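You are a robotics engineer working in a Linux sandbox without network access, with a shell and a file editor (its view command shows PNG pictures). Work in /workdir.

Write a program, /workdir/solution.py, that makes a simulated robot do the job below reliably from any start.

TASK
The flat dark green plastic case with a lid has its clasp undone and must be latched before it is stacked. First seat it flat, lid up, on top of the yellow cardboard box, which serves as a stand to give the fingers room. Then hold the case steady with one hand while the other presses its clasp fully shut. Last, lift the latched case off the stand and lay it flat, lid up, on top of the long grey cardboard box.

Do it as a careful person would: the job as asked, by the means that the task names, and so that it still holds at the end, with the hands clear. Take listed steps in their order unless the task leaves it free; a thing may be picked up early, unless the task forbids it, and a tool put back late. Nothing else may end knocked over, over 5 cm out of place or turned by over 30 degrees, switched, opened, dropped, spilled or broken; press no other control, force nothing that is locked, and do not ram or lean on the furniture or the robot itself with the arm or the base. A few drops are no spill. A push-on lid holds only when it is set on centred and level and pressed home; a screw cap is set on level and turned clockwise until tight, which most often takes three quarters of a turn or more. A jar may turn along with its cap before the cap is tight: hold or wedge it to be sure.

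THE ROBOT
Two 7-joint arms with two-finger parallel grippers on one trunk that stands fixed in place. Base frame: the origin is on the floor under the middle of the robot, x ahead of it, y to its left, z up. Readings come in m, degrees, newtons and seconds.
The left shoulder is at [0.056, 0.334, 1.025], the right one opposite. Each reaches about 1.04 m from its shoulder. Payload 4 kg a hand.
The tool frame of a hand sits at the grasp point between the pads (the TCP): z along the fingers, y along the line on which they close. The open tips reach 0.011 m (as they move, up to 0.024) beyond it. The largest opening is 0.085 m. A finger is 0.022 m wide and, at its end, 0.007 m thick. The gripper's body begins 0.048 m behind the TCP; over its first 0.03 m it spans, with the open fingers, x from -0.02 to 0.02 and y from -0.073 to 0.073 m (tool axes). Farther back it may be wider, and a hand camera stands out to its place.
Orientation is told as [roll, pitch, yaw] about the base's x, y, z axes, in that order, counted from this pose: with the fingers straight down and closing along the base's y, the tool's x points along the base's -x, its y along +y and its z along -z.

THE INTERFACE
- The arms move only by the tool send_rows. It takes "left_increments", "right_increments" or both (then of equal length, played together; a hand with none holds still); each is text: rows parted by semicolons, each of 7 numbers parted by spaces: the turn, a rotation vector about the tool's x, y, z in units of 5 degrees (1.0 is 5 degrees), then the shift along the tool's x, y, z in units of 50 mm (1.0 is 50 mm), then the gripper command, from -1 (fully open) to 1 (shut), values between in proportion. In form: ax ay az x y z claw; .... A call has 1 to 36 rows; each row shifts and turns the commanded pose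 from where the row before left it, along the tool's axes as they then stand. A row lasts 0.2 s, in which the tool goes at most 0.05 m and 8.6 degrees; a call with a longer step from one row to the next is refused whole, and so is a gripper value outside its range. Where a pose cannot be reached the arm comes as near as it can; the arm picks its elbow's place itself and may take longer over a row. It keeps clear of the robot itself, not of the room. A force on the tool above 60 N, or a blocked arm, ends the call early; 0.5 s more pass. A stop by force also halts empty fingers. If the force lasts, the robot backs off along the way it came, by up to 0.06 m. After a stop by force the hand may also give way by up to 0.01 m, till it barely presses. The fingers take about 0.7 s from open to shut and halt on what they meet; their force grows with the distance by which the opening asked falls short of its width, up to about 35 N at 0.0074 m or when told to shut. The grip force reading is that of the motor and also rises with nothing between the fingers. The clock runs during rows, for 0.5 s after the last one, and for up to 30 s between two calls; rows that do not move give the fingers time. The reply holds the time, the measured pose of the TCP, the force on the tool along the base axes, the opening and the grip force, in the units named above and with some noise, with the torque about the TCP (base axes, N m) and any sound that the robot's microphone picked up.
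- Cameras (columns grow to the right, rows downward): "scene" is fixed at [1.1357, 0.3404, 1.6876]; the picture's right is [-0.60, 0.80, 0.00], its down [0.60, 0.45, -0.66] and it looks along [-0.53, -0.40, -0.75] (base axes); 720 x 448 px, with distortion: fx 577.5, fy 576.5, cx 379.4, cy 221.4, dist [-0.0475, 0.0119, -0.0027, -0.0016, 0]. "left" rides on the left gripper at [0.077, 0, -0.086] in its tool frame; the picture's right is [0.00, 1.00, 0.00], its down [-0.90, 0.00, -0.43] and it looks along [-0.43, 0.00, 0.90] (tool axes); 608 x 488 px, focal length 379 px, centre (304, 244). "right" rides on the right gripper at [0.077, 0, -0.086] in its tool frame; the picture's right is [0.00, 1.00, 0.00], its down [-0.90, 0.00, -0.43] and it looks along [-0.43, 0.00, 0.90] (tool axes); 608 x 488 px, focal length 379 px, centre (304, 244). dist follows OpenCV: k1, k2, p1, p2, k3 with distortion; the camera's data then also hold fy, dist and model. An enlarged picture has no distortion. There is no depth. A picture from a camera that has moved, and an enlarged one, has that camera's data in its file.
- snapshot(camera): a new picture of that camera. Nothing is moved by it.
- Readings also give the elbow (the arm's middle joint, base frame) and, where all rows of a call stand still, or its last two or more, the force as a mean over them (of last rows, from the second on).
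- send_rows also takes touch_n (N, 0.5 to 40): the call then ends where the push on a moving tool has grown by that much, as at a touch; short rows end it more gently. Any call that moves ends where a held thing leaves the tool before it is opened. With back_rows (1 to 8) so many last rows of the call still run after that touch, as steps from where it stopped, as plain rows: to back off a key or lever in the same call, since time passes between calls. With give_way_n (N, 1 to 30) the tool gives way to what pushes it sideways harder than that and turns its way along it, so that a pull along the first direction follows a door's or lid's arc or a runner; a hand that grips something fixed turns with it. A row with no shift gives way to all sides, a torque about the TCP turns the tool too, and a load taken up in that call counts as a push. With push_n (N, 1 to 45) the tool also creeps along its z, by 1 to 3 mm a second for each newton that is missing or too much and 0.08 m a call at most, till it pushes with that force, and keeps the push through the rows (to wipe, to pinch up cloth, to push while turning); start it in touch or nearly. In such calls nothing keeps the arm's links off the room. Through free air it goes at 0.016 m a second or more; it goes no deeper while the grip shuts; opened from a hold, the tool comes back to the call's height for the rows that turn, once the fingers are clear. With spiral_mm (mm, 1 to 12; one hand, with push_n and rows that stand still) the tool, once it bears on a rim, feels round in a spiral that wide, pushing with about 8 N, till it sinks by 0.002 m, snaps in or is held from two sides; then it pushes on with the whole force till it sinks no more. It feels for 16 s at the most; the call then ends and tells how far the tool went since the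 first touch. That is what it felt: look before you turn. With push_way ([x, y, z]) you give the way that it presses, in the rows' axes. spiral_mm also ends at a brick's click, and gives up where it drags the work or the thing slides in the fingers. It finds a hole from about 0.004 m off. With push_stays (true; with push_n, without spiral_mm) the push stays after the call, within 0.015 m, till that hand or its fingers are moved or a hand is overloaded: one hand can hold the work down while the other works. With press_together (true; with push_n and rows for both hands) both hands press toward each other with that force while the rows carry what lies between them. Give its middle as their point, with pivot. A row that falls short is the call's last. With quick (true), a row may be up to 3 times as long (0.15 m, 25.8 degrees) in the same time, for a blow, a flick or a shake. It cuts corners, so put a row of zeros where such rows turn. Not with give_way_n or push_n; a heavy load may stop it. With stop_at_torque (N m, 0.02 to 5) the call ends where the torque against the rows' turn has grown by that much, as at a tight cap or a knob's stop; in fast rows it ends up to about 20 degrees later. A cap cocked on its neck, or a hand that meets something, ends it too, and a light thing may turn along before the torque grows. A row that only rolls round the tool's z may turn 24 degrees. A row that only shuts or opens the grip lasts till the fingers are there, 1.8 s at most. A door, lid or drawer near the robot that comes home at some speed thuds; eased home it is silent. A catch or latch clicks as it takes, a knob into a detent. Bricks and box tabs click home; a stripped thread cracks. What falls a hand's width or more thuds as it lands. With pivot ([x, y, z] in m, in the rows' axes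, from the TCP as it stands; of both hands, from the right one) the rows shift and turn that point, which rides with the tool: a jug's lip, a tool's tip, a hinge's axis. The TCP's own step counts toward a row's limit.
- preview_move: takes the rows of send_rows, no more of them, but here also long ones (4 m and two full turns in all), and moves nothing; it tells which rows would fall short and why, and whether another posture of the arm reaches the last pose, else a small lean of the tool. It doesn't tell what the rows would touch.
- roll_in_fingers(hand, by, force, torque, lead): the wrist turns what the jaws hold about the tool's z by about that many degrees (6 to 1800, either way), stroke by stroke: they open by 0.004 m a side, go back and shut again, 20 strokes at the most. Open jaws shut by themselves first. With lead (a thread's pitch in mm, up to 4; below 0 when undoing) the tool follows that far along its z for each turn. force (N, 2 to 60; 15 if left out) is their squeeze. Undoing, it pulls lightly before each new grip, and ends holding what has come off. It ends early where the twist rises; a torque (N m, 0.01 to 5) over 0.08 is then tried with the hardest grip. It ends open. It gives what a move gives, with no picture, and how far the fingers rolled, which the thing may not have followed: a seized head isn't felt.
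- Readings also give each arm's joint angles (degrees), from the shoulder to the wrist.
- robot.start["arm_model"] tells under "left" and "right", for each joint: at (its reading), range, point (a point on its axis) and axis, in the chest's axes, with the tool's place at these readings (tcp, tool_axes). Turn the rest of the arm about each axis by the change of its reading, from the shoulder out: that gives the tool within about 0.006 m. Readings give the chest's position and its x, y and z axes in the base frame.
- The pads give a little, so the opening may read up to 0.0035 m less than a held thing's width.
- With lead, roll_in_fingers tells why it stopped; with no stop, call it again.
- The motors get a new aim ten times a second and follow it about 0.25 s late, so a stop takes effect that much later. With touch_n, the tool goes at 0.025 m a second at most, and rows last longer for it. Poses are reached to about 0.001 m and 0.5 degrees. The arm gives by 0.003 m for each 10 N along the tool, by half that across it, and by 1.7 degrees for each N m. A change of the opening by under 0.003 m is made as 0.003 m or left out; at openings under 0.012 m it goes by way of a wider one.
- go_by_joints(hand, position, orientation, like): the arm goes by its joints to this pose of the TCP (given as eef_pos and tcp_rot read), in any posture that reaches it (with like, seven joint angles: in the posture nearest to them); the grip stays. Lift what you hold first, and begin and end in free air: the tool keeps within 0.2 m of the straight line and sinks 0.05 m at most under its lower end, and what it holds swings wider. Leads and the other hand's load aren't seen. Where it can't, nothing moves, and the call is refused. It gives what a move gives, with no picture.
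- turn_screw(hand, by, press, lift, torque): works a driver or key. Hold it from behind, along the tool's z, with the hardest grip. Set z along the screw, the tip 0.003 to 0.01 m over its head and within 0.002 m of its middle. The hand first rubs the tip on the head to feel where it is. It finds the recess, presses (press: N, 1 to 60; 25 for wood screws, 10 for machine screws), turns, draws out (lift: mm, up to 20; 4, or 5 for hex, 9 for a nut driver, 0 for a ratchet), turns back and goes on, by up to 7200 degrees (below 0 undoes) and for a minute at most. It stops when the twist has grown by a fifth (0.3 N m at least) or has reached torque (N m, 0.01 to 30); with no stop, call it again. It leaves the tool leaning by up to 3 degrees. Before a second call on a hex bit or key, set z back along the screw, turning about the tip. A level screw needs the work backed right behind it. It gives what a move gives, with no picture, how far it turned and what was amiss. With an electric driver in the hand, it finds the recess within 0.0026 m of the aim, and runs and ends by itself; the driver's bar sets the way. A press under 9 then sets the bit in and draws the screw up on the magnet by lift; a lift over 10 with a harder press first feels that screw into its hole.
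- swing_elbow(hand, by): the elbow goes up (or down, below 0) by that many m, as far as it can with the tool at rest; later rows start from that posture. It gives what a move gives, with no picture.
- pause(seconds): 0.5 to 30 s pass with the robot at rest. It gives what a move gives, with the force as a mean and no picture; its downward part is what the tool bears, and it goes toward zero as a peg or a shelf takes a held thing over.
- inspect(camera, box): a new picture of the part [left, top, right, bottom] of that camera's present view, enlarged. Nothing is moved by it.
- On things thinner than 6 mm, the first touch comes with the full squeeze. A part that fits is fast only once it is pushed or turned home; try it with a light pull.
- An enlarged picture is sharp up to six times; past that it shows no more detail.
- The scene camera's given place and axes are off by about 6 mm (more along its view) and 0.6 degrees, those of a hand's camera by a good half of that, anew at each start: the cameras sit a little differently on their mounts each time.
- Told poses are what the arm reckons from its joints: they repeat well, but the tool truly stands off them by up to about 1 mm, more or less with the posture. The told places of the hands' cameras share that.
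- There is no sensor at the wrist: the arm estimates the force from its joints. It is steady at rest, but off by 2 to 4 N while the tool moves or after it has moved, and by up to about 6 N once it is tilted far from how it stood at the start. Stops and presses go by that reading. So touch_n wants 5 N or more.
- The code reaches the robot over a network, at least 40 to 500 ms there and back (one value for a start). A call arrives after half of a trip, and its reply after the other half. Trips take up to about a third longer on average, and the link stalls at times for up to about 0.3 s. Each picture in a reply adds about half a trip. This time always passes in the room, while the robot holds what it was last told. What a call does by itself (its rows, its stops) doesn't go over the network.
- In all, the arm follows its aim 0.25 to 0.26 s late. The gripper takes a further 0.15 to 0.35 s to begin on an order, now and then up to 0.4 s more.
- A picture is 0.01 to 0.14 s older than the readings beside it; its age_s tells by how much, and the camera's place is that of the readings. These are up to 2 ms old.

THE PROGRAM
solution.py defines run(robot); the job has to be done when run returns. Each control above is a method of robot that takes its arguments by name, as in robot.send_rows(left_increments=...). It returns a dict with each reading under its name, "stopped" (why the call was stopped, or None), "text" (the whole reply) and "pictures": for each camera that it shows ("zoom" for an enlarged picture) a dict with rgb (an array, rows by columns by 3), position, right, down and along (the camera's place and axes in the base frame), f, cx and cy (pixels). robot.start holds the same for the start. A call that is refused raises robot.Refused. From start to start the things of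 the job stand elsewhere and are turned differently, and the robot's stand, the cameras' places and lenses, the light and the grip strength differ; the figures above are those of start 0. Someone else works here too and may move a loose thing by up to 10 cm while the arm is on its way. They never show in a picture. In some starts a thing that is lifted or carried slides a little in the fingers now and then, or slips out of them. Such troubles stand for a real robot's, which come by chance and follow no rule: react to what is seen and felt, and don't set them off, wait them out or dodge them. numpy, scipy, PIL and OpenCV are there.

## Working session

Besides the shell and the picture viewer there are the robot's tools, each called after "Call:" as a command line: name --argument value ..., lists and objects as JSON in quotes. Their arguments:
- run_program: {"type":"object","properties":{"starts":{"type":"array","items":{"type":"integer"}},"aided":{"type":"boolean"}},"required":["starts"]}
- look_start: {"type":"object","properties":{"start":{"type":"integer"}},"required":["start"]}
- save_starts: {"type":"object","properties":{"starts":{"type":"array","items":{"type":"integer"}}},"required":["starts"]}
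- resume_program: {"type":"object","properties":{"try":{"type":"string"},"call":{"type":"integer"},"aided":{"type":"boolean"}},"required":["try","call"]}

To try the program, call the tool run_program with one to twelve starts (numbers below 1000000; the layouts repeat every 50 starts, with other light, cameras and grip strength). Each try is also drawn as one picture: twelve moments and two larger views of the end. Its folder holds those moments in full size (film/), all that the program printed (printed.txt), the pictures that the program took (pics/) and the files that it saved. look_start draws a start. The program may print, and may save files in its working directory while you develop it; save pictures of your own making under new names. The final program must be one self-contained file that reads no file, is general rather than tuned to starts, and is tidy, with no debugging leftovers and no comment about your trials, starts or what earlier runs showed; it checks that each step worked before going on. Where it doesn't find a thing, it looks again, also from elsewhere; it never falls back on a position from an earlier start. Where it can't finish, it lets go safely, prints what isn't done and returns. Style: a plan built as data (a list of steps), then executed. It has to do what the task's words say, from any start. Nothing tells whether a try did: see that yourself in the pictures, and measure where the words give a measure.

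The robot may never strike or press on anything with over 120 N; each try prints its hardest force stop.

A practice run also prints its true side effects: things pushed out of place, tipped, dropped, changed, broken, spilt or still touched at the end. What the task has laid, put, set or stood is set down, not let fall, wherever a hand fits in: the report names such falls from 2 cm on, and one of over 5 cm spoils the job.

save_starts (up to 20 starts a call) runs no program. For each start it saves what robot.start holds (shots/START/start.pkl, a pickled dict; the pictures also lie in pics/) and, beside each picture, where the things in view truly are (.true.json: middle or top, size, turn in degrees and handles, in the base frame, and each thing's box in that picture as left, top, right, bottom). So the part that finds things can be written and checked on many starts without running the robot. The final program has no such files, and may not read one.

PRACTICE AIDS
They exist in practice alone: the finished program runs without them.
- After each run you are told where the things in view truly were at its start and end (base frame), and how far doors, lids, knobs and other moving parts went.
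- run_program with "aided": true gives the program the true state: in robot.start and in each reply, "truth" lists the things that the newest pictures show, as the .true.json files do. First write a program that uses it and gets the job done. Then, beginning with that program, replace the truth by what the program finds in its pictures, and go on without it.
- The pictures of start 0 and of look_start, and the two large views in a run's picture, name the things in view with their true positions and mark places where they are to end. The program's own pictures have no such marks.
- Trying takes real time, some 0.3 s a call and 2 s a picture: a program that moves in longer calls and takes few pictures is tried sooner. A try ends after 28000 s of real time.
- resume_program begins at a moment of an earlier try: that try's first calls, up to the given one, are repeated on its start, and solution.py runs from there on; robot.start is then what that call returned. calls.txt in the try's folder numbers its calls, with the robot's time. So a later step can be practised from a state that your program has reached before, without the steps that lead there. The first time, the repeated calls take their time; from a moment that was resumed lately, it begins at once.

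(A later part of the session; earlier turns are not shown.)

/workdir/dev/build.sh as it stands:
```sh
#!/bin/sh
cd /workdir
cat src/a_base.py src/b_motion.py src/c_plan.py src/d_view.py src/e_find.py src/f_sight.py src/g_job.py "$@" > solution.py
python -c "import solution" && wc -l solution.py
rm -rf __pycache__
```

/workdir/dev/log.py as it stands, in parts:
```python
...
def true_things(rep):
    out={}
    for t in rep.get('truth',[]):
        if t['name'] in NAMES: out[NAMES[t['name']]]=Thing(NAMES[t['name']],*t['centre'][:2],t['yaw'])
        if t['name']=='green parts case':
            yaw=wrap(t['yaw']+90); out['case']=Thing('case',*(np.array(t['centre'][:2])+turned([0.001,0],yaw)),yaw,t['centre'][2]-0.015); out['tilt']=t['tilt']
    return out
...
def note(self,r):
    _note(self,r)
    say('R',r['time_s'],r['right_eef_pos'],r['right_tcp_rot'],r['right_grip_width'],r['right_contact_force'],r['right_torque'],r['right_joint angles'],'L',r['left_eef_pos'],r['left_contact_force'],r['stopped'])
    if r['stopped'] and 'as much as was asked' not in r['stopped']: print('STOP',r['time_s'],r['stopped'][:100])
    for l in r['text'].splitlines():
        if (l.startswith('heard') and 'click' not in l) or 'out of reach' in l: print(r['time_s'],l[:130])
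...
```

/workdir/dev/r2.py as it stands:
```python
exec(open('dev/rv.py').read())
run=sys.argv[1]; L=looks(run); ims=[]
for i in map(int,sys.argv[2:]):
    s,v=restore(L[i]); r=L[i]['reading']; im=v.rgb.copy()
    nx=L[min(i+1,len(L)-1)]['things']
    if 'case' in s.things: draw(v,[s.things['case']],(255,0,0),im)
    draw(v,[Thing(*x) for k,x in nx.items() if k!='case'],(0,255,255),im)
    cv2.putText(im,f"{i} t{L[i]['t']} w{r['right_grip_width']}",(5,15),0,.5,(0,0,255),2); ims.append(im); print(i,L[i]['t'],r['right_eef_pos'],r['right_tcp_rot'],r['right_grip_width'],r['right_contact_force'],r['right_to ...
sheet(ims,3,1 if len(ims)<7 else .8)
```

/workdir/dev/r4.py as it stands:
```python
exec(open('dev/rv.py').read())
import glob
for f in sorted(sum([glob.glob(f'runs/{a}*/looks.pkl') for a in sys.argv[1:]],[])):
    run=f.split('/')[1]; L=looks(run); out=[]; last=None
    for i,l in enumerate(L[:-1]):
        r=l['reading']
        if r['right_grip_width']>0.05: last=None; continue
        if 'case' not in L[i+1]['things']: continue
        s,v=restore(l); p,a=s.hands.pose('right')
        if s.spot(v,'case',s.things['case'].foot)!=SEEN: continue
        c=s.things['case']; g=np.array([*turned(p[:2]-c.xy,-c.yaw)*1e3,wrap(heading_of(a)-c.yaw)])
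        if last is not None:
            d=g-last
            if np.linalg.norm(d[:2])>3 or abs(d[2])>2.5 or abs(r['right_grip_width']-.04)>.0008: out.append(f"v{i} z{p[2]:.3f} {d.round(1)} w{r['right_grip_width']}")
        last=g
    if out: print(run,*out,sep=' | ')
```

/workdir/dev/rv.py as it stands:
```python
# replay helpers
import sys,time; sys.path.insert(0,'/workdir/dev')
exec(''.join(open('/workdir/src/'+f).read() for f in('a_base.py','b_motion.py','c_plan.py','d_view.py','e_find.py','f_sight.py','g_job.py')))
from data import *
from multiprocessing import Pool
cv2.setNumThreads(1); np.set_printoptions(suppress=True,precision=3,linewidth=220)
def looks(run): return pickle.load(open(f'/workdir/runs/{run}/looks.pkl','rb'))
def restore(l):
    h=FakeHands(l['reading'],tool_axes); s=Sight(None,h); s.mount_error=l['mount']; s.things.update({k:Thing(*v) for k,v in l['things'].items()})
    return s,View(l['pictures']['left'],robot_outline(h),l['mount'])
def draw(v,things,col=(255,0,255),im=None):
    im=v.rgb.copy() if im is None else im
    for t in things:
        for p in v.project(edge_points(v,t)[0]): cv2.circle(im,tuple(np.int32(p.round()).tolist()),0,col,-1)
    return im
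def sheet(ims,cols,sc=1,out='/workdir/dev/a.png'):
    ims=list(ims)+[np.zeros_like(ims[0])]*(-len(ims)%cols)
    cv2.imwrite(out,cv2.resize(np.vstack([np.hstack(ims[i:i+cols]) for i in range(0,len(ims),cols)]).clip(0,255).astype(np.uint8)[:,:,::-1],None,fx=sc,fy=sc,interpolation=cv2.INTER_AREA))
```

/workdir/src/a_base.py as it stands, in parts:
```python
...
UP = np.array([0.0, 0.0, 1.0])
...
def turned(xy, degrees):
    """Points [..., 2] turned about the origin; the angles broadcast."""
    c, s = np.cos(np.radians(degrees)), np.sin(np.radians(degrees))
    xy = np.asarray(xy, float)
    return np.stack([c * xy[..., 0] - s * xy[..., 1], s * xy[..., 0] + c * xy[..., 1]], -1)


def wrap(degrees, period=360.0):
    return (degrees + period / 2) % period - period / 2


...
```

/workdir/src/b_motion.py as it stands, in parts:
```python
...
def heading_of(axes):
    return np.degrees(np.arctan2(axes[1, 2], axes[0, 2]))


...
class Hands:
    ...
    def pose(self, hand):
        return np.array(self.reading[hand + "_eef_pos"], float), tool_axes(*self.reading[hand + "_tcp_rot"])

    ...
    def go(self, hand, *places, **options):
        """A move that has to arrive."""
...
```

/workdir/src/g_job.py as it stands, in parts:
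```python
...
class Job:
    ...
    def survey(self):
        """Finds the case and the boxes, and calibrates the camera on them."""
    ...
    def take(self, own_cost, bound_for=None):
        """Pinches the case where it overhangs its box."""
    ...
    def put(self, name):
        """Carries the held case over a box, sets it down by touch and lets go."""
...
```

Call:
run_program --starts '[5010,70011,300014,2016,900018,41022]'

```text
start 5010: the program ran to its end; ended at 195 s after 109 calls; force stops 0; side effects: none; picture: runs/023_start5010/film.png
truly, at the start (base frame, m): green parts case middle [0.769, 0.215, 0.93], turned -90.0 degrees; chipboard screw box middle [0.695, -0.082, 0.89], turned 40.0 degrees; green case clasp middle [0.705, 0.215, 0.949], turned to 70.0 degrees (shut 0.0, open 80.0); wire wool box middle [0.73, -0.413, 0.891], turned 32.0 degrees; green case lid middle [0.77, 0.215, 0.95], turned to -0.0 degrees (shut 0.0, open 170.0); coach bolt box middle [0.73, 0.235, 0.887], turned -90.0 degrees
truly, at the end (base frame, m): green parts case middle [0.73, -0.408, 0.937], turned 113.0 degrees; chipboard screw box middle [0.695, -0.082, 0.89], turned 40.0 degrees; green case clasp middle [0.78, -0.387, 0.947], turned to -0.0 degrees (shut 0.0, open 80.0); wire wool box middle [0.73, -0.413, 0.891], turned 32.0 degrees; green case lid middle [0.728, -0.409, 0.957], turned to -0.0 degrees (shut 0.0, open 170.0); cross screwdriver middle [0.925, -0.33, 0.875], turned 98.0 degrees; hammer middle [0.948, -0.04, 0.876], turned -93.0 degrees
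truly, parts that move: green case clasp turns from 0 (shut) to 80 (open) degrees: 70 at the start, -0 to 70 on the way, -0 at the end; green case lid turns from 0 (shut) to 170 (open) degrees: -0 at the start, -0 to -0 on the way, -0 at the end; bracket bolt turns from 0 (shut) to 200 (open) degrees: 0 at the start, 0 to 0 on the way, 0 at the end; started nail slides from 0 (shut) to 24 (open) mm: 0 at the start, 0 to 0 on the way, 0 at the end; left workbench drawer slides from 0 (shut) to 544 (open) mm: 0 at the start, 0 to 0 on the way, 0 at the end; started screw turns from 0 (shut) to 1656 (open) degrees: 0 at the start, 0 to 0 on the way, 0 at the end; ultrasonic bath power button slides from 0 (shut) to 2 (open) mm: -0 at the start, -0 to -0 on the way, -0 at the end; right workbench drawer slides from 0 (shut) to 544 (open) mm: 0 at the start, 0 to 0 on the way, 0 at the end
FAULT yellow [0.073 0.013] -24
seen moved 76.6 12 yellow [ 0.768 -0.069] 16 -> [ 0.695 -0.082] 40
FAULT case+ yellow [-0.059 -0.023]
seen moved 141.5 25 case [ 0.607 -0.129] -57 -> [ 0.666 -0.106] -57
FAULT grey [-0.023  0.047] -14
seen moved 175.3 32 grey [ 0.707 -0.366] 18 -> [ 0.731 -0.414] 32
Done: the latched case lies on the grey box.
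mount n14 [-2.4  3.2  0.8]; g[-32 -72  22] c0.9; rest0.5; rest0.6; g[ 32 -66 105] c0.1; g[ 32 -66 105] c0.1; press True; tab False; g[ 32 -66 112] c0.0; g[ 32 -66 112] c0.0; rest0.9; rest0.4
36 views cpu 24 {}

start 70011: the program ran to its end; ended at 179 s after 104 calls; force stops 0; side effects: none; picture: runs/023_start70011/film.png
truly, at the start (base frame, m): green parts case middle [0.719, 0.215, 0.93], turned -90.0 degrees; chipboard screw box middle [0.708, -0.083, 0.89], turned -88.0 degrees; green case clasp middle [0.655, 0.215, 0.949], turned to 70.0 degrees (shut 0.0, open 80.0); wire wool box middle [0.673, -0.347, 0.891], turned 118.0 degrees; green case lid middle [0.72, 0.215, 0.95], turned to -0.0 degrees (shut 0.0, open 170.0); coach bolt box middle [0.68, 0.235, 0.887], turned -90.0 degrees; big nut middle [0.65, 0.53, 0.864], turned -50.0 degrees; long bolt middle [0.692, 0.581, 0.865], turned 20.0 degrees
truly, at the end (base frame, m): green parts case middle [0.665, -0.351, 0.937], turned -105.0 degrees; chipboard screw box middle [0.708, -0.083, 0.89], turned -88.0 degrees; green case clasp middle [0.612, -0.336, 0.947], turned to -0.0 degrees (shut 0.0, open 80.0); wire wool box middle [0.673, -0.347, 0.891], turned 118.0 degrees; green case lid middle [0.666, -0.351, 0.957], turned to -0.0 degrees (shut 0.0, open 170.0); spent battery tub middle [0.76, -0.69, 0.895], turned -90.0 degrees; cross screwdriver middle [0.875, -0.33, 0.875], turned 98.0 degrees; sanding block middle [0.915, -0.525, 0.875], turned -114.0 degrees
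truly, parts that move: green case clasp turns from 0 (shut) to 80 (open) degrees: 70 at the start, -0 to 70 on the way, -0 at the end; green case lid turns from 0 (shut) to 170 (open) degrees: -0 at the start, -0 to -0 on the way, -0 at the end; bracket bolt turns from 0 (shut) to 200 (open) degrees: 0 at the start, 0 to 0 on the way, 0 at the end; started nail slides from 0 (shut) to 24 (open) mm: 0 at the start, 0 to 0 on the way, 0 at the end; left workbench drawer slides from 0 (shut) to 544 (open) mm: 0 at the start, 0 to 0 on the way, 0 at the end; ultrasonic bath power button slides from 0 (shut) to 2 (open) mm: -0 at the start, -0 to -0 on the way, -0 at the end; started screw turns from 0 (shut) to 1656 (open) degrees: 0 at the start, 0 to 0 on the way, 0 at the end; right workbench drawer slides from 0 (shut) to 544 (open) mm: 0 at the start, 0 to 0 on the way, 0 at the end
FAULT yellow [0.04  0.003] 5
seen moved 79.8 12 yellow [ 0.749 -0.08 ] -83 -> [ 0.709 -0.083] -88
FAULT case+ yellow [ 0.053 -0.001]
seen moved 102.6 18 case [ 0.751 -0.084] -50 -> [ 0.698 -0.083] -50
FAULT grey [-0.034 -0.03 ] -17
seen moved 166.2 31 grey [ 0.64  -0.377] -79 -> [ 0.674 -0.347] -62
Done: the latched case lies on the grey box.
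mount n14 [-3.5  2.3 -2.4]; g[-32 -72  15] c0.9; rest0.9; rest1.0; g[-32 -63  15] c0.9; g[-36 -60  90] c0.8; g[-32 -63  15] c0.9; press True; tab False; g[-36 -66  45] c0.2; rest0.5; rest0.0
35 views cpu 24 {}

start 300014: the program ran to its end; ended at 183 s after 108 calls; force stops 0; side effects: none; picture: runs/023_start300014/film.png
truly, at the start (base frame, m): green parts case middle [0.769, 0.265, 0.93], turned -90.0 degrees; chipboard screw box middle [0.71, 0.05, 0.89], turned 160.0 degrees; green case clasp middle [0.705, 0.265, 0.949], turned to 70.0 degrees (shut 0.0, open 80.0); wire wool box middle [0.707, -0.199, 0.891], turned 137.0 degrees
truly, at the end (base frame, m): green parts case middle [0.7, -0.203, 0.937], turned -148.0 degrees; chipboard screw box middle [0.71, 0.05, 0.89], turned 160.0 degrees; green case clasp middle [0.671, -0.156, 0.947], turned to -0.0 degrees (shut 0.0, open 80.0); wire wool box middle [0.707, -0.199, 0.891], turned 137.0 degrees; green case lid middle [0.701, -0.204, 0.957], turned to -0.0 degrees (shut 0.0, open 170.0); cross screwdriver middle [0.925, -0.28, 0.875], turned 98.0 degrees; spent battery tub middle [0.81, -0.64, 0.895], turned -90.0 degrees; sanding block middle [0.965, -0.475, 0.875], turned -114.0 degrees; hammer middle [0.948, 0.01, 0.876], turned -93.0 degrees
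truly, parts that move: green case clasp turns from 0 (shut) to 80 (open) degrees: 70 at the start, -0 to 70 on the way, -0 at the end; green case lid turns from 0 (shut) to 170 (open) degrees: -0 at the start, -0 to -0 on the way, -0 at the end; bracket bolt turns from 0 (shut) to 200 (open) degrees: 0 at the start, 0 to 0 on the way, 0 at the end; started nail slides from 0 (shut) to 24 (open) mm: 0 at the start, 0 to 0 on the way, 0 at the end; left workbench drawer slides from 0 (shut) to 544 (open) mm: 0 at the start, 0 to 0 on the way, 0 at the end; ultrasonic bath power button slides from 0 (shut) to 2 (open) mm: -0 at the start, -0 to -0 on the way, -0 at the end; started screw turns from 0 (shut) to 1656 (open) degrees: 0 at the start, 0 to 0 on the way, 0 at the end; right workbench drawer slides from 0 (shut) to 544 (open) mm: 0 at the start, 0 to 0 on the way, 0 at the end
FAULT yellow [-0.031 -0.039] 9
seen moved 70.0 11 yellow [0.68  0.011] -11 -> [0.711 0.049] -22
FAULT case+ yellow [ 0.057 -0.016]
seen moved 93.2 17 case [0.743 0.032] -47 -> [0.686 0.048] -48
FAULT case+ yellow [0.045 0.071]
seen moved 143.8 25 case [0.731 0.12 ] -47 -> [0.686 0.048] -47
FAULT grey [0.025 0.032] -22
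seen moved 168.7 31 grey [ 0.733 -0.167] -64 -> [ 0.707 -0.2  ] -43
Done: the latched case lies on the grey box.
mount n15 [1.1 2.3 5.8]; g[-32 -72   8] c1.2; rest1.1; rest0.5; g[ 32 -63  90] c0.0; g[ 16 -72  68] c0.8; g[ 36 -60  90] c0.1; press True; tab False; g[ 24 -66  98] c0.1; g[ 20 -66  98] c0.1; rest0.4; rest0.0
35 views cpu 23 {}

start 2016: the program ran to its end; ended at 194 s after 109 calls; force stops 0; side effects: none; picture: runs/023_start2016/film.png
truly, at the start (base frame, m): green parts case middle [0.669, 0.215, 0.93], turned -90.0 degrees; chipboard screw box middle [0.629, -0.119, 0.89], turned -17.0 degrees; green case clasp middle [0.605, 0.215, 0.949], turned to 70.0 degrees (shut 0.0, open 80.0); wire wool box middle [0.641, -0.345, 0.891], turned 172.0 degrees; vice screw bar middle [0.46, 0.75, 0.906], turned to 0.0 degrees (shut 0.0, open 200.0); vice jaw middle [0.535, 0.75, 0.93], slid to 0.0 (shut 0.0, open 0.08); big nut middle [0.6, 0.53, 0.864], turned -50.0 degrees
truly, at the end (base frame, m): green parts case middle [0.639, -0.347, 0.937], turned -84.0 degrees; chipboard screw box middle [0.629, -0.119, 0.89], turned -17.0 degrees; green case clasp middle [0.584, -0.353, 0.947], turned to -0.0 degrees (shut 0.0, open 80.0); wire wool box middle [0.641, -0.345, 0.891], turned 172.0 degrees; green case lid middle [0.64, -0.347, 0.957], turned to -0.0 degrees (shut 0.0, open 170.0); spent battery tub middle [0.71, -0.69, 0.895], turned -90.0 degrees; cross screwdriver middle [0.825, -0.33, 0.875], turned 98.0 degrees; sanding block middle [0.865, -0.525, 0.875], turned -114.0 degrees; hammer middle [0.848, -0.04, 0.876], turned -93.0 degrees
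truly, parts that move: green case clasp turns from 0 (shut) to 80 (open) degrees: 70 at the start, -0 to 70 on the way, -0 at the end; vice screw bar turns from 0 (shut) to 200 (open) degrees: 0 at the start, 0 to 0 on the way, 0 at the end; vice jaw slides from 0 (shut) to 80 (open) mm: 0 at the start, 0 to 0 on the way, 0 at the end; green case lid turns from 0 (shut) to 170 (open) degrees: -0 at the start, -0 to -0 on the way, -0 at the end; bracket bolt turns from 0 (shut) to 200 (open) degrees: 0 at the start, 0 to 0 on the way, 0 at the end; started nail slides from 0 (shut) to 24 (open) mm: 0 at the start, 0 to 0 on the way, 0 at the end; left workbench drawer slides from 0 (shut) to 544 (open) mm: 0 at the start, 0 to 0 on the way, 0 at the end; ultrasonic bath power button slides from 0 (shut) to 2 (open) mm: -0 at the start, -0 to -0 on the way, -0 at the end
seen moved 72.1 9 case [0.669 0.216] 1 -> [0.658 0.221] 10
FAULT yellow [0.054 0.014] 0
seen moved 85.5 12 yellow [ 0.681 -0.105] -17 -> [ 0.629 -0.118] -17
FAULT case+ yellow [0.012 0.046]
seen moved 109.7 18 case [ 0.604 -0.076] -50 -> [ 0.592 -0.122] -50
FAULT case+ yellow [ 0.026 -0.057]
seen moved 154.8 26 case [ 0.617 -0.179] -50 -> [ 0.591 -0.124] -50
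FAULT grey [ 0.003 -0.093] 19
seen moved 180.0 32 grey [ 0.642 -0.438] 12 -> [ 0.639 -0.345] -8
Done: the latched case lies on the grey box.
mount n14 [ 0.5 -2.6 -1.4]; g[-32 -72  15] c0.9; rest1.4; rest1.5; g[ 16 -66 105] c0.5; g[ 28 -66 105] c0.1; g[ 16 -66 105] c0.5; press True; tab False; g[-40 -66  22] c0.8; g[-40 -66  30] c0.7; rest0.0; rest0.0
36 views cpu 27 {}

start 900018: the program ran to its end; ended at 194 s after 109 calls; force stops 0; side effects: none; picture: runs/023_start900018/film.png
truly, at the start (base frame, m): green parts case middle [0.719, 0.215, 0.93], turned -90.0 degrees; chipboard screw box middle [0.711, -0.031, 0.89], turned -125.0 degrees; green case clasp middle [0.655, 0.215, 0.949], turned to 70.0 degrees (shut 0.0, open 80.0); wire wool box middle [0.725, -0.38, 0.891], turned -103.0 degrees; green case lid middle [0.72, 0.215, 0.95], turned to -0.0 degrees (shut 0.0, open 170.0); coach bolt box middle [0.68, 0.235, 0.887], turned -90.0 degrees
truly, at the end (base frame, m): green parts case middle [0.72, -0.38, 0.937], turned 128.0 degrees; chipboard screw box middle [0.711, -0.031, 0.89], turned -125.0 degrees; green case clasp middle [0.763, -0.346, 0.947], turned to -0.0 degrees (shut 0.0, open 80.0); wire wool box middle [0.725, -0.38, 0.891], turned -103.0 degrees; green case lid middle [0.719, -0.381, 0.957], turned to -0.0 degrees (shut 0.0, open 170.0); cross screwdriver middle [0.875, -0.33, 0.875], turned 98.0 degrees; hammer middle [0.898, -0.04, 0.876], turned -93.0 degrees; sanding block middle [0.915, -0.525, 0.875], turned -114.0 degrees
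truly, parts that move: green case clasp turns from 0 (shut) to 80 (open) degrees: 70 at the start, -0 to 70 on the way, -0 at the end; green case lid turns from 0 (shut) to 170 (open) degrees: -0 at the start, -0 to -0 on the way, -0 at the end; bracket bolt turns from 0 (shut) to 200 (open) degrees: 0 at the start, 0 to 0 on the way, 0 at the end; started nail slides from 0 (shut) to 24 (open) mm: 0 at the start, 0 to 0 on the way, 0 at the end; left workbench drawer slides from 0 (shut) to 544 (open) mm: 0 at the start, 0 to 0 on the way, 0 at the end; started screw turns from 0 (shut) to 1656 (open) degrees: 0 at the start, 0 to 0 on the way, 0 at the end; ultrasonic bath power button slides from 0 (shut) to 2 (open) mm: -0 at the start, -0 to -0 on the way, -0 at the end; right workbench drawer slides from 0 (shut) to 544 (open) mm: 0 at the start, 0 to 0 on the way, 0 at the end
FAULT yellow [-0.035  0.033] -15
seen moved 80.8 12 yellow [0.676 0.002] 40 -> [ 0.711 -0.032] 56
FAULT case+ yellow [ 0.043 -0.065]
seen moved 105.0 18 case [ 0.737 -0.124] -46 -> [ 0.694 -0.059] -47
FAULT grey [-0.022 -0.042] 16
seen moved 175.0 31 grey [ 0.704 -0.423] 94 -> [ 0.726 -0.382] 78
Done: the latched case lies on the grey box.
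mount n14 [-2.1  0.4 -3.7]; g[-32 -72  15] c0.9; rest0.5; rest0.5; g[ 32 -66  98] c0.1; g[ 32 -66  82] c0.2; g[ 32 -66  98] c0.1; press True; tab False; g[ 32 -66 105] c0.1; rest0.3; rest0.0
35 views cpu 28 {}

start 41022: the program ran to its end; ended at 188 s after 108 calls; force stops 0; side effects: none; picture: runs/023_start41022/film.png
truly, at the start (base frame, m): green parts case middle [0.719, 0.215, 0.93], turned -90.0 degrees; chipboard screw box middle [0.658, -0.083, 0.89], turned 172.0 degrees; green case clasp middle [0.655, 0.215, 0.949], turned to 70.0 degrees (shut 0.0, open 80.0); wire wool box middle [0.676, -0.387, 0.891], turned -64.0 degrees; green case lid middle [0.72, 0.215, 0.95], turned to -0.0 degrees (shut 0.0, open 170.0); coach bolt box middle [0.68, 0.235, 0.887], turned -90.0 degrees; big nut middle [0.65, 0.53, 0.864], turned -50.0 degrees; wire brush middle [0.856, 0.32, 0.88], turned -88.0 degrees; long bolt middle [0.692, 0.581, 0.865], turned 20.0 degrees
truly, at the end (base frame, m): green parts case middle [0.672, -0.387, 0.937], turned -170.0 degrees; chipboard screw box middle [0.658, -0.083, 0.89], turned 172.0 degrees; green case clasp middle [0.663, -0.333, 0.947], turned to -0.0 degrees (shut 0.0, open 80.0); wire wool box middle [0.676, -0.387, 0.891], turned -64.0 degrees; green case lid middle [0.673, -0.388, 0.957], turned to -0.0 degrees (shut 0.0, open 170.0); spent battery tub middle [0.76, -0.69, 0.895], turned -90.0 degrees; cross screwdriver middle [0.875, -0.33, 0.875], turned 98.0 degrees; sanding block middle [0.915, -0.525, 0.875], turned -114.0 degrees
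truly, parts that move: green case clasp turns from 0 (shut) to 80 (open) degrees: 70 at the start, -0 to 70 on the way, -0 at the end; green case lid turns from 0 (shut) to 170 (open) degrees: -0 at the start, -0 to -0 on the way, -0 at the end; bracket bolt turns from 0 (shut) to 200 (open) degrees: 0 at the start, 0 to 0 on the way, 0 at the end; started nail slides from 0 (shut) to 24 (open) mm: 0 at the start, 0 to 0 on the way, 0 at the end; left workbench drawer slides from 0 (shut) to 544 (open) mm: 0 at the start, 0 to 0 on the way, 0 at the end; ultrasonic bath power button slides from 0 (shut) to 2 (open) mm: -0 at the start, -0 to -0 on the way, -0 at the end; started screw turns from 0 (shut) to 1656 (open) degrees: 0 at the start, 0 to 0 on the way, 0 at the end; right workbench drawer slides from 0 (shut) to 544 (open) mm: 0 at the start, 0 to 0 on the way, 0 at the end
FAULT yellow [0.041 0.035] 16
seen moved 76.2 12 yellow [ 0.698 -0.047] 8 -> [ 0.656 -0.082] -8
FAULT case+ yellow [0.021 0.038]
seen moved 100.4 18 case [ 0.642 -0.047] -52 -> [ 0.622 -0.085] -52
FAULT case+ yellow [ 0.052 -0.039]
seen moved 146.9 26 case [ 0.673 -0.124] -52 -> [ 0.621 -0.085] -52
FAULT grey [ 0.096 -0.007] 11
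seen moved 174.4 32 grey [ 0.77  -0.394] -53 -> [ 0.675 -0.387] -64
Done: the latched case lies on the grey box.
mount n15 [ 1.5 -0.6  0.9]; g[-32 -72  22] c0.9; rest0.5; rest0.7; g[ 36 -66 105] c0.1; g[ 36 -66 105] c0.1; g[ 36 -66 105] c0.1; press True; tab False; g[-36 -66  38] c0.3; g[ 36 -66 105] c0.1; rest0.0; rest0.0
36 views cpu 27 {}
```

```bash
cd /workdir && python dev/r4.py 022 023; python dev/r2.py 023_start2016 7 8 9 11 12 13; sed -n '/view 7 /,/view 14 /p' runs/023_start2016/log.txt | grep -E '^(R|view)' | cut -c1-110
```

```text
022_start2016 | v9 z1.006 [ 1.1 -2.6 -2.6] w0.0425 | v11 z1.005 [-0.   0.4 -2. ] w0.0425 | v12 z1.006 [ -2.4 -10.9   0.2] w0.0425 | v13 z1.006 [-1.  14.8 -0.6] w0.0406 | v14 z1.006 [ 0.6 -2.2  0.8] w0.041 | v15 z1.005 [1.  0.1 0.6] w0.041
023_start2016 | v9 z1.007 [-0.9 -0.8 -9. ] w0.0449 | v11 z1.006 [ 2.3 -3.2  2.4] w0.0437 | v13 z1.006 [-1.9  3.2 -2.3] w0.0429 | v14 z0.940 [-0.7 -4.6  5. ] w0.0402 | v32 z1.003 [-2.2 -4.  -1.2] w0.0402
023_start900018 | v9 z1.005 [ 0.2 -0.1 -3. ] w0.0399
7 61.9 [0.5553, 0.121, 0.9384] [90.0, 0.1, -74.8] 0.0644 [-0.2, -2.7, 0.1] [0.05, -0.08, 0.53]
8 69.8 [0.6368, 0.1438, 0.9369] [89.8, 0.0, -74.8] 0.0402 [-1.6, -2.1, -2.9] [0.12, -0.56, 0.48]
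9 72.1 [0.637, 0.1442, 1.0067] [90.3, 0.0, -74.8] 0.0449 [-1.2, -2.5, -5.2] [0.11, -0.6, 0.3]
11 80.0 [0.6021, -0.1652, 1.0059] [90.0, 0.1, -105.0] 0.0437 [-0.6, -1.7, -2.5] [-0.2, -0.12, 0.1]
12 85.5 [0.6363, 0.1443, 1.0067] [90.1, 0.1, -74.8] 0.0437 [-0.2, -3.5, -4.4] [-0.11, -0.53, 0.52]
13 90.2 [0.5106, -0.1438, 1.0056] [89.8, 0.1, -130.1] 0.0429 [-1.7, -2.4, -2.9] [-0.27, -0.09, 0.19]
view 7 61.9
R 64.5 [0.5789, 0.1284, 0.9387] [90.0, 0.1, -74.8] 0.0644 [-0.3, -2.4, -2.0] [0.15, -0.49, 0.44] [55.6, 59.0, 
R 67.5 [0.6371, 0.1439, 0.9382] [89.9, 0.0, -74.9] 0.0644 [-1.5, -2.2, -2.6] [0.11, -0.57, 0.46] [51.9, 60.9, 
R 68.2 [0.6367, 0.1438, 0.9375] [90.0, 0.1, -74.8] 0.0644 [-0.6, -2.6, -2.7] [0.06, -0.6, 0.55] [51.9, 60.9, -
R 69.8 [0.6368, 0.1438, 0.9369] [89.8, 0.0, -74.8] 0.0402 [-1.6, -2.1, -2.9] [0.12, -0.56, 0.48] [51.9, 60.9, 
view 8 69.8
R 72.1 [0.637, 0.1442, 1.0067] [90.3, 0.0, -74.8] 0.0449 [-1.2, -2.5, -5.2] [0.11, -0.6, 0.3] [51.5, 52.5, -4.
view 9 72.1
R 75.2 [0.637, 0.1443, 1.0062] [90.3, 0.0, -74.8] 0.0449 [-1.3, -2.6, -4.8] [0.05, -0.52, 0.27] [51.5, 52.6, -
view 10 75.2
R 80.0 [0.6021, -0.1652, 1.0059] [90.0, 0.1, -105.0] 0.0437 [-0.6, -1.7, -2.5] [-0.2, -0.12, 0.1] [43.9, 46.0,
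view 11 80.0
R 84.5 [0.6365, 0.1446, 1.0065] [90.1, 0.1, -74.8] 0.0437 [-0.7, -4.2, -5.2] [-0.07, -0.55, 0.64] [51.5, 52.5,
R 85.5 [0.6363, 0.1443, 1.0067] [90.1, 0.1, -74.8] 0.0437 [-0.2, -3.5, -4.4] [-0.11, -0.53, 0.52] [51.5, 52.4,
view 12 85.5
R 90.2 [0.5106, -0.1438, 1.0056] [89.8, 0.1, -130.1] 0.0429 [-1.7, -2.4, -2.9] [-0.27, -0.09, 0.19] [55.5, 50.
view 13 90.2
R 92.6 [0.5104, -0.1438, 0.9624] [90.0, 0.3, -130.0] 0.0429 [-0.9, -1.3, -2.7] [-0.46, -0.36, -0.08] [56.0, 56
R 95.3 [0.5104, -0.1435, 0.9399] [90.5, 0.8, -130.2] 0.0406 [-0.4, -2.5, 0.8] [-0.39, -0.52, 0.09] [56.4, 59.5
R 96.0 [0.5103, -0.1457, 0.9401] [90.4, 0.7, -129.7] 0.0402 [-0.2, -0.6, 2.6] [0.05, -0.61, 0.1] [56.3, 59.3, 
view 14 96.0
```

View /workdir/dev/a.png

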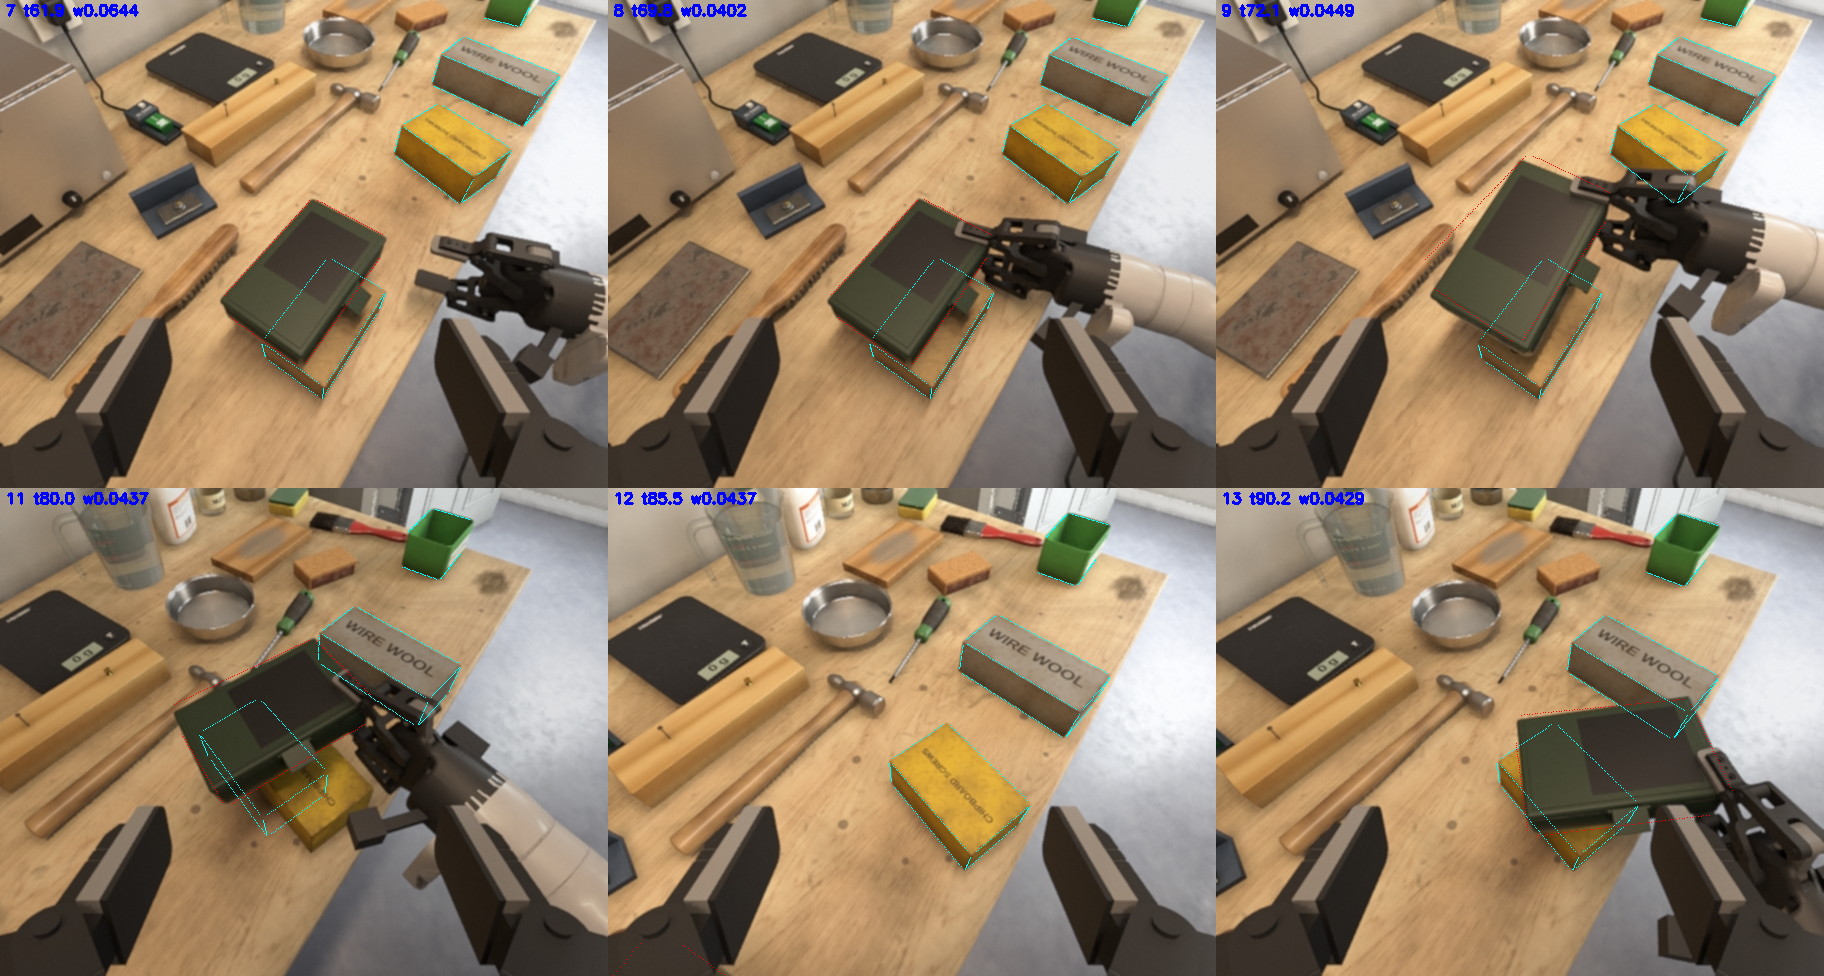

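```bash
cd /workdir && cat > dev/r7.py <<'E'
exec(open('dev/rv.py').read())
import glob
for f in sorted(sum([glob.glob(f'runs/{a}*/looks.pkl') for a in sys.argv[1:]],[])):
    run=f.split('/')[1]; L=looks(run); H=[l['reading'] for l in L if l['reading']['right_grip_width']<.05]
    if not H: continue
    up=[r for r in H if r['right_eef_pos'][2]>.99]
    print(run,'F',np.median([r['right_grip_force'] for r in H]),'w',[r['right_grip_width'] for r in up][:8],'dFz',round(H[1]['right_contact_force'][2]-H[0]['right_contact_force'][2],1))
E
python dev/r7.py 018 019 021 023
```

```text
018_start113 F 35.5 w [0.0404, 0.0404, 0.04, 0.04, 0.04, 0.04] dFz -2.2
018_start115 F 22.7 w [0.04, 0.04, 0.04, 0.04, 0.04, 0.04] dFz -1.4
018_start116 F 37.5 w [0.0413, 0.0413, 0.04, 0.04, 0.04, 0.04, 0.04] dFz -4.9
018_start117 F 35.6 w [0.0401, 0.0401, 0.0401, 0.0401, 0.0401, 0.0401] dFz -2.8
018_start119 F 33.9 w [0.04, 0.04, 0.04, 0.04, 0.04, 0.04] dFz -2.0
018_start120 F 40.7 w [0.04, 0.04, 0.04, 0.04, 0.04, 0.04] dFz -3.8
018_start121 F 27.6 w [0.04, 0.04, 0.04, 0.04, 0.04, 0.04] dFz -5.2
018_start124 F 43.5 w [0.04, 0.04, 0.04, 0.04, 0.04, 0.0405] dFz -2.6
019_start100 F 42.2 w [0.0401, 0.0401, 0.0401, 0.0408, 0.0408, 0.0413, 0.0413] dFz -3.5
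019_start101 F 27.6 w [0.04, 0.04, 0.04, 0.04, 0.04, 0.04] dFz -1.0
019_start102 F 28.85 w [0.0399, 0.0399, 0.0399, 0.0399, 0.0399, 0.0403] dFz -2.5
019_start112 F 32.7 w [0.0399, 0.0399, 0.0399, 0.0399, 0.0399, 0.0399, 0.0399, 0.0399] dFz -1.4
019_start118 F 20.7 w [0.0401, 0.0401, 0.0401, 0.0401, 0.0401, 0.0405] dFz -2.2
019_start122 F 34.45 w [0.04, 0.04, 0.04, 0.04, 0.04, 0.04] dFz -3.8
019_start123 F 32.8 w [0.04, 0.04, 0.04, 0.04, 0.04, 0.04] dFz -3.4
019_start125 F 38.9 w [0.04, 0.04, 0.04, 0.04, 0.04, 0.04] dFz -2.1
019_start126 F 36.5 w [0.04, 0.04, 0.04, 0.04, 0.04, 0.04] dFz -2.7
019_start127 F 39.650000000000006 w [0.0401, 0.0401, 0.0401, 0.0401, 0.0401, 0.0401] dFz -3.0
019_start128 F 25.6 w [0.04, 0.04, 0.04, 0.04, 0.04, 0.04] dFz -5.3
019_start129 F 23.5 w [0.04, 0.04, 0.04, 0.04, 0.04, 0.04, 0.04] dFz -3.1
021_start103 F 26.65 w [0.0402, 0.0402, 0.0402, 0.0402, 0.0402, 0.0402] dFz -1.5
021_start104 F 28.8 w [0.04, 0.04, 0.04, 0.04, 0.04, 0.0403] dFz -3.6
021_start105 F 43.5 w [0.0401, 0.0401, 0.0401, 0.0401, 0.0401, 0.0401] dFz -1.7
021_start106 F 28.7 w [0.04, 0.04, 0.0403, 0.04, 0.04, 0.04] dFz -2.0
021_start107 F 23.6 w [0.04, 0.04, 0.04, 0.04, 0.04, 0.04, 0.04] dFz -2.2
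021_start108 F 44.45 w [0.04, 0.04, 0.04, 0.04, 0.04, 0.04] dFz -1.8
021_start109 F 40.849999999999994 w [0.0399, 0.0399, 0.0399, 0.0399, 0.0399, 0.0399] dFz -5.6
021_start112 F 32.349999999999994 w [0.0399, 0.0399, 0.0399, 0.0399, 0.0399, 0.0399] dFz -4.6
023_start2016 F 34.7 w [0.0449, 0.0449, 0.0437, 0.0437, 0.0429, 0.0402, 0.0402, 0.0402] dFz -2.3
023_start300014 F 32.7 w [0.0402, 0.0402, 0.0402, 0.0406, 0.0402, 0.0402, 0.0402, 0.0402] dFz -2.3
023_start41022 F 40.4 w [0.04, 0.04, 0.0405, 0.0405, 0.0405, 0.04, 0.04, 0.04] dFz -1.6
023_start5010 F 20.7 w [0.04, 0.04, 0.04, 0.0404, 0.0404, 0.04, 0.04, 0.0404] dFz -3.4
023_start70011 F 34.7 w [0.04, 0.04, 0.04, 0.0403, 0.0403, 0.04, 0.04, 0.04] dFz -2.9
023_start900018 F 31.5 w [0.0399, 0.0399, 0.0399, 0.0399, 0.0399, 0.0399, 0.0399, 0.0399] dFz -1.7
```

```bash
cd /workdir && ls runs | tail -50 | tr '\n' ' '; echo; tail -5 solution.py; cat dev/t3.py; sed -n 1,60p dev/data.py
```

```text
015_start28 015_start3 016_start1 017_start57 017_start64 018_start112 018_start113 018_start115 018_start116 018_start117 018_start118 018_start119 018_start120 018_start121 018_start122 018_start123 018_start124 019_start100 019_start101 019_start102 019_start112 019_start118 019_start122 019_start123 019_start125 019_start126 019_start127 019_start128 019_start129 020_start112 021_start103 021_start104 021_start105 021_start106 021_start107 021_start108 021_start109 021_start112 022_start2016 022_start300014 022_start41022 022_start5010 022_start70011 022_start900018 023_start2016 023_start300014 023_start41022 023_start5010 023_start70011 023_start900018 
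    return r
Job.look_at_lying_case=look
_run2=run
def run(robot):
    RNG[0]=np.random.default_rng(int(abs(robot.start['left_eef_pos'][0]*1e4+robot.start['right_eef_pos'][1]*1e5))); _run2(robot)
import sys,time; sys.path.insert(0,'dev')
exec(open('src/a_base.py').read()+open('src/b_motion.py').read()+open('src/c_plan.py').read())
from truths import layout
print(len(GRIPS))
def info(c,g,B):
    tcp=c.xy+turned(g[:2],c.yaw); h=np.array(c.yaw+g[2])
    return f'g({g[0]*1e3:3.0f},{g[1]*1e3:3.0f},{g[2]:4.0f}) c{pad_cover(g)*100:3.0f} th{h:4.0f} gap{hand_gap(tcp,h,c.foot+.02,B)*1e3:3.0f} r{reach_cost(tcp,h):.1f}'
for i in range(30):
    L=layout(i,Thing); B=[L[n] for n in BOXES]; t=time.time()
    g,c=choose_grip(L['case'],B,carry_cost,L['yellow'])
    s,c2=choose_rest(L['yellow'],[L['grey'],L['brown']],g,True)
    h,c3=choose_grip(s,B,twist_cost)
    k,c4=choose_grip(s,B,carry_cost,L['grey'])
    e,c5=choose_rest(L['grey'],[L['yellow'],L['brown']],k,False)
    print(f'{i:2d}',info(L['case'],g,B),f'| psi{s.yaw:4.0f} m{L["yellow"].inside_by(s.xy)*1e3:3.0f} o{np.linalg.norm(s.xy-L["yellow"].xy)*1e3:3.0f}',info(s,g,B)[21:],'|',info(s,h,B),f'lev{(abs(h[1])-.004-.4*(h[0]+.058))*1e3:3.0f} |',info(s,k,B),f'| m{L["grey"].inside_by(e.xy)*1e3:3.0f} o{np.linalg.norm(e.xy-L["grey"].xy)*1e3:3.0f}',info(e,k,B)[21:],f'{time.time()-t:.0f}s')
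import pickle,glob,json,numpy as np
NAMES={'chipboard screw box':'yellow','wire wool box':'grey','coach bolt box':'brown','green parts case':'case','spent battery tub':'tub'}
def truth_of(tr,Thing,turned,wrap):
    out={}
    for t in tr:
        n=NAMES.get(t['name'])
        if n=='case':
            yaw=wrap(t['yaw']+90); out[n]=Thing('case',*(np.array(t['centre'][:2])+turned([0.001,0],yaw)),yaw,t['centre'][2]-0.015); out['tilt']=t['tilt']
        elif n: out[n]=Thing(n,*t['centre'][:2],t['yaw'])
        if t['name']=='green case clasp': out['clasp']=t['now']
    return out
def runs(pat='runs/01[23]_*'):
    for f in sorted(glob.glob(f'/workdir/{pat}/looks.pkl')):
        yield f.split('/')[-2],pickle.load(open(f,'rb'))
class FakeHands:
    def __init__(s,reading,tool_axes):
        if isinstance(reading,str):
            import ast; r={}
            for line in reading.split('\n'):
                if ': [' in line or '_width' in line:
                    k,v=line.split(': ',1)
                    try: r[k]=ast.literal_eval(v)
                    except Exception: pass
            reading=r
        s.reading=reading; s.ta=tool_axes
    def pose(s,h): return np.array(s.reading[h+'_eef_pos'],float),s.ta(*s.reading[h+'_tcp_rot'])
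    def opening(s,h): return s.reading[h+'_grip_width']
```

```bash
cd /workdir && cat > dev/exp_droop.py <<'E'

def tell(job,tag):
    r=job.hands.reading; T=true_things(r)
    if 'case' not in T: T=true_things(job.hands.robot.snapshot(camera='left'))
    c=T['case']; p,a=job.hands.pose('right')
    print(tag,r['time_s'],'z%.3f'%p[2],'w',r['right_grip_width'],'F',r['right_grip_force'],'tilt',T['tilt'],'sag%.1f'%((p[2]-.02-c.foot)*1e3),'g',(turned(p[:2]-c.xy,-c.yaw)*1e3).round(1),round(wrap(heading_of(a)-c.yaw),1))
def run(robot):
    job=Job(robot); job.survey(); h=job.hands
    job.take(carry_cost,'yellow'); tell(job,'shut')
    p=h.aim['right'][0]
    for dz in (.01,.025,.045,.07):
        h.go('right',p+dz*UP,speed=.05); robot.snapshot(camera='left'); tell(job,'up')
    for i in range(3):
        h.note(robot.pause(seconds=2)); robot.snapshot(camera='left'); tell(job,'wait')
    job.put('yellow')
E
dev/build.sh dev/log.py dev/exp_droop.py
```

```text
1216 solution.py
```

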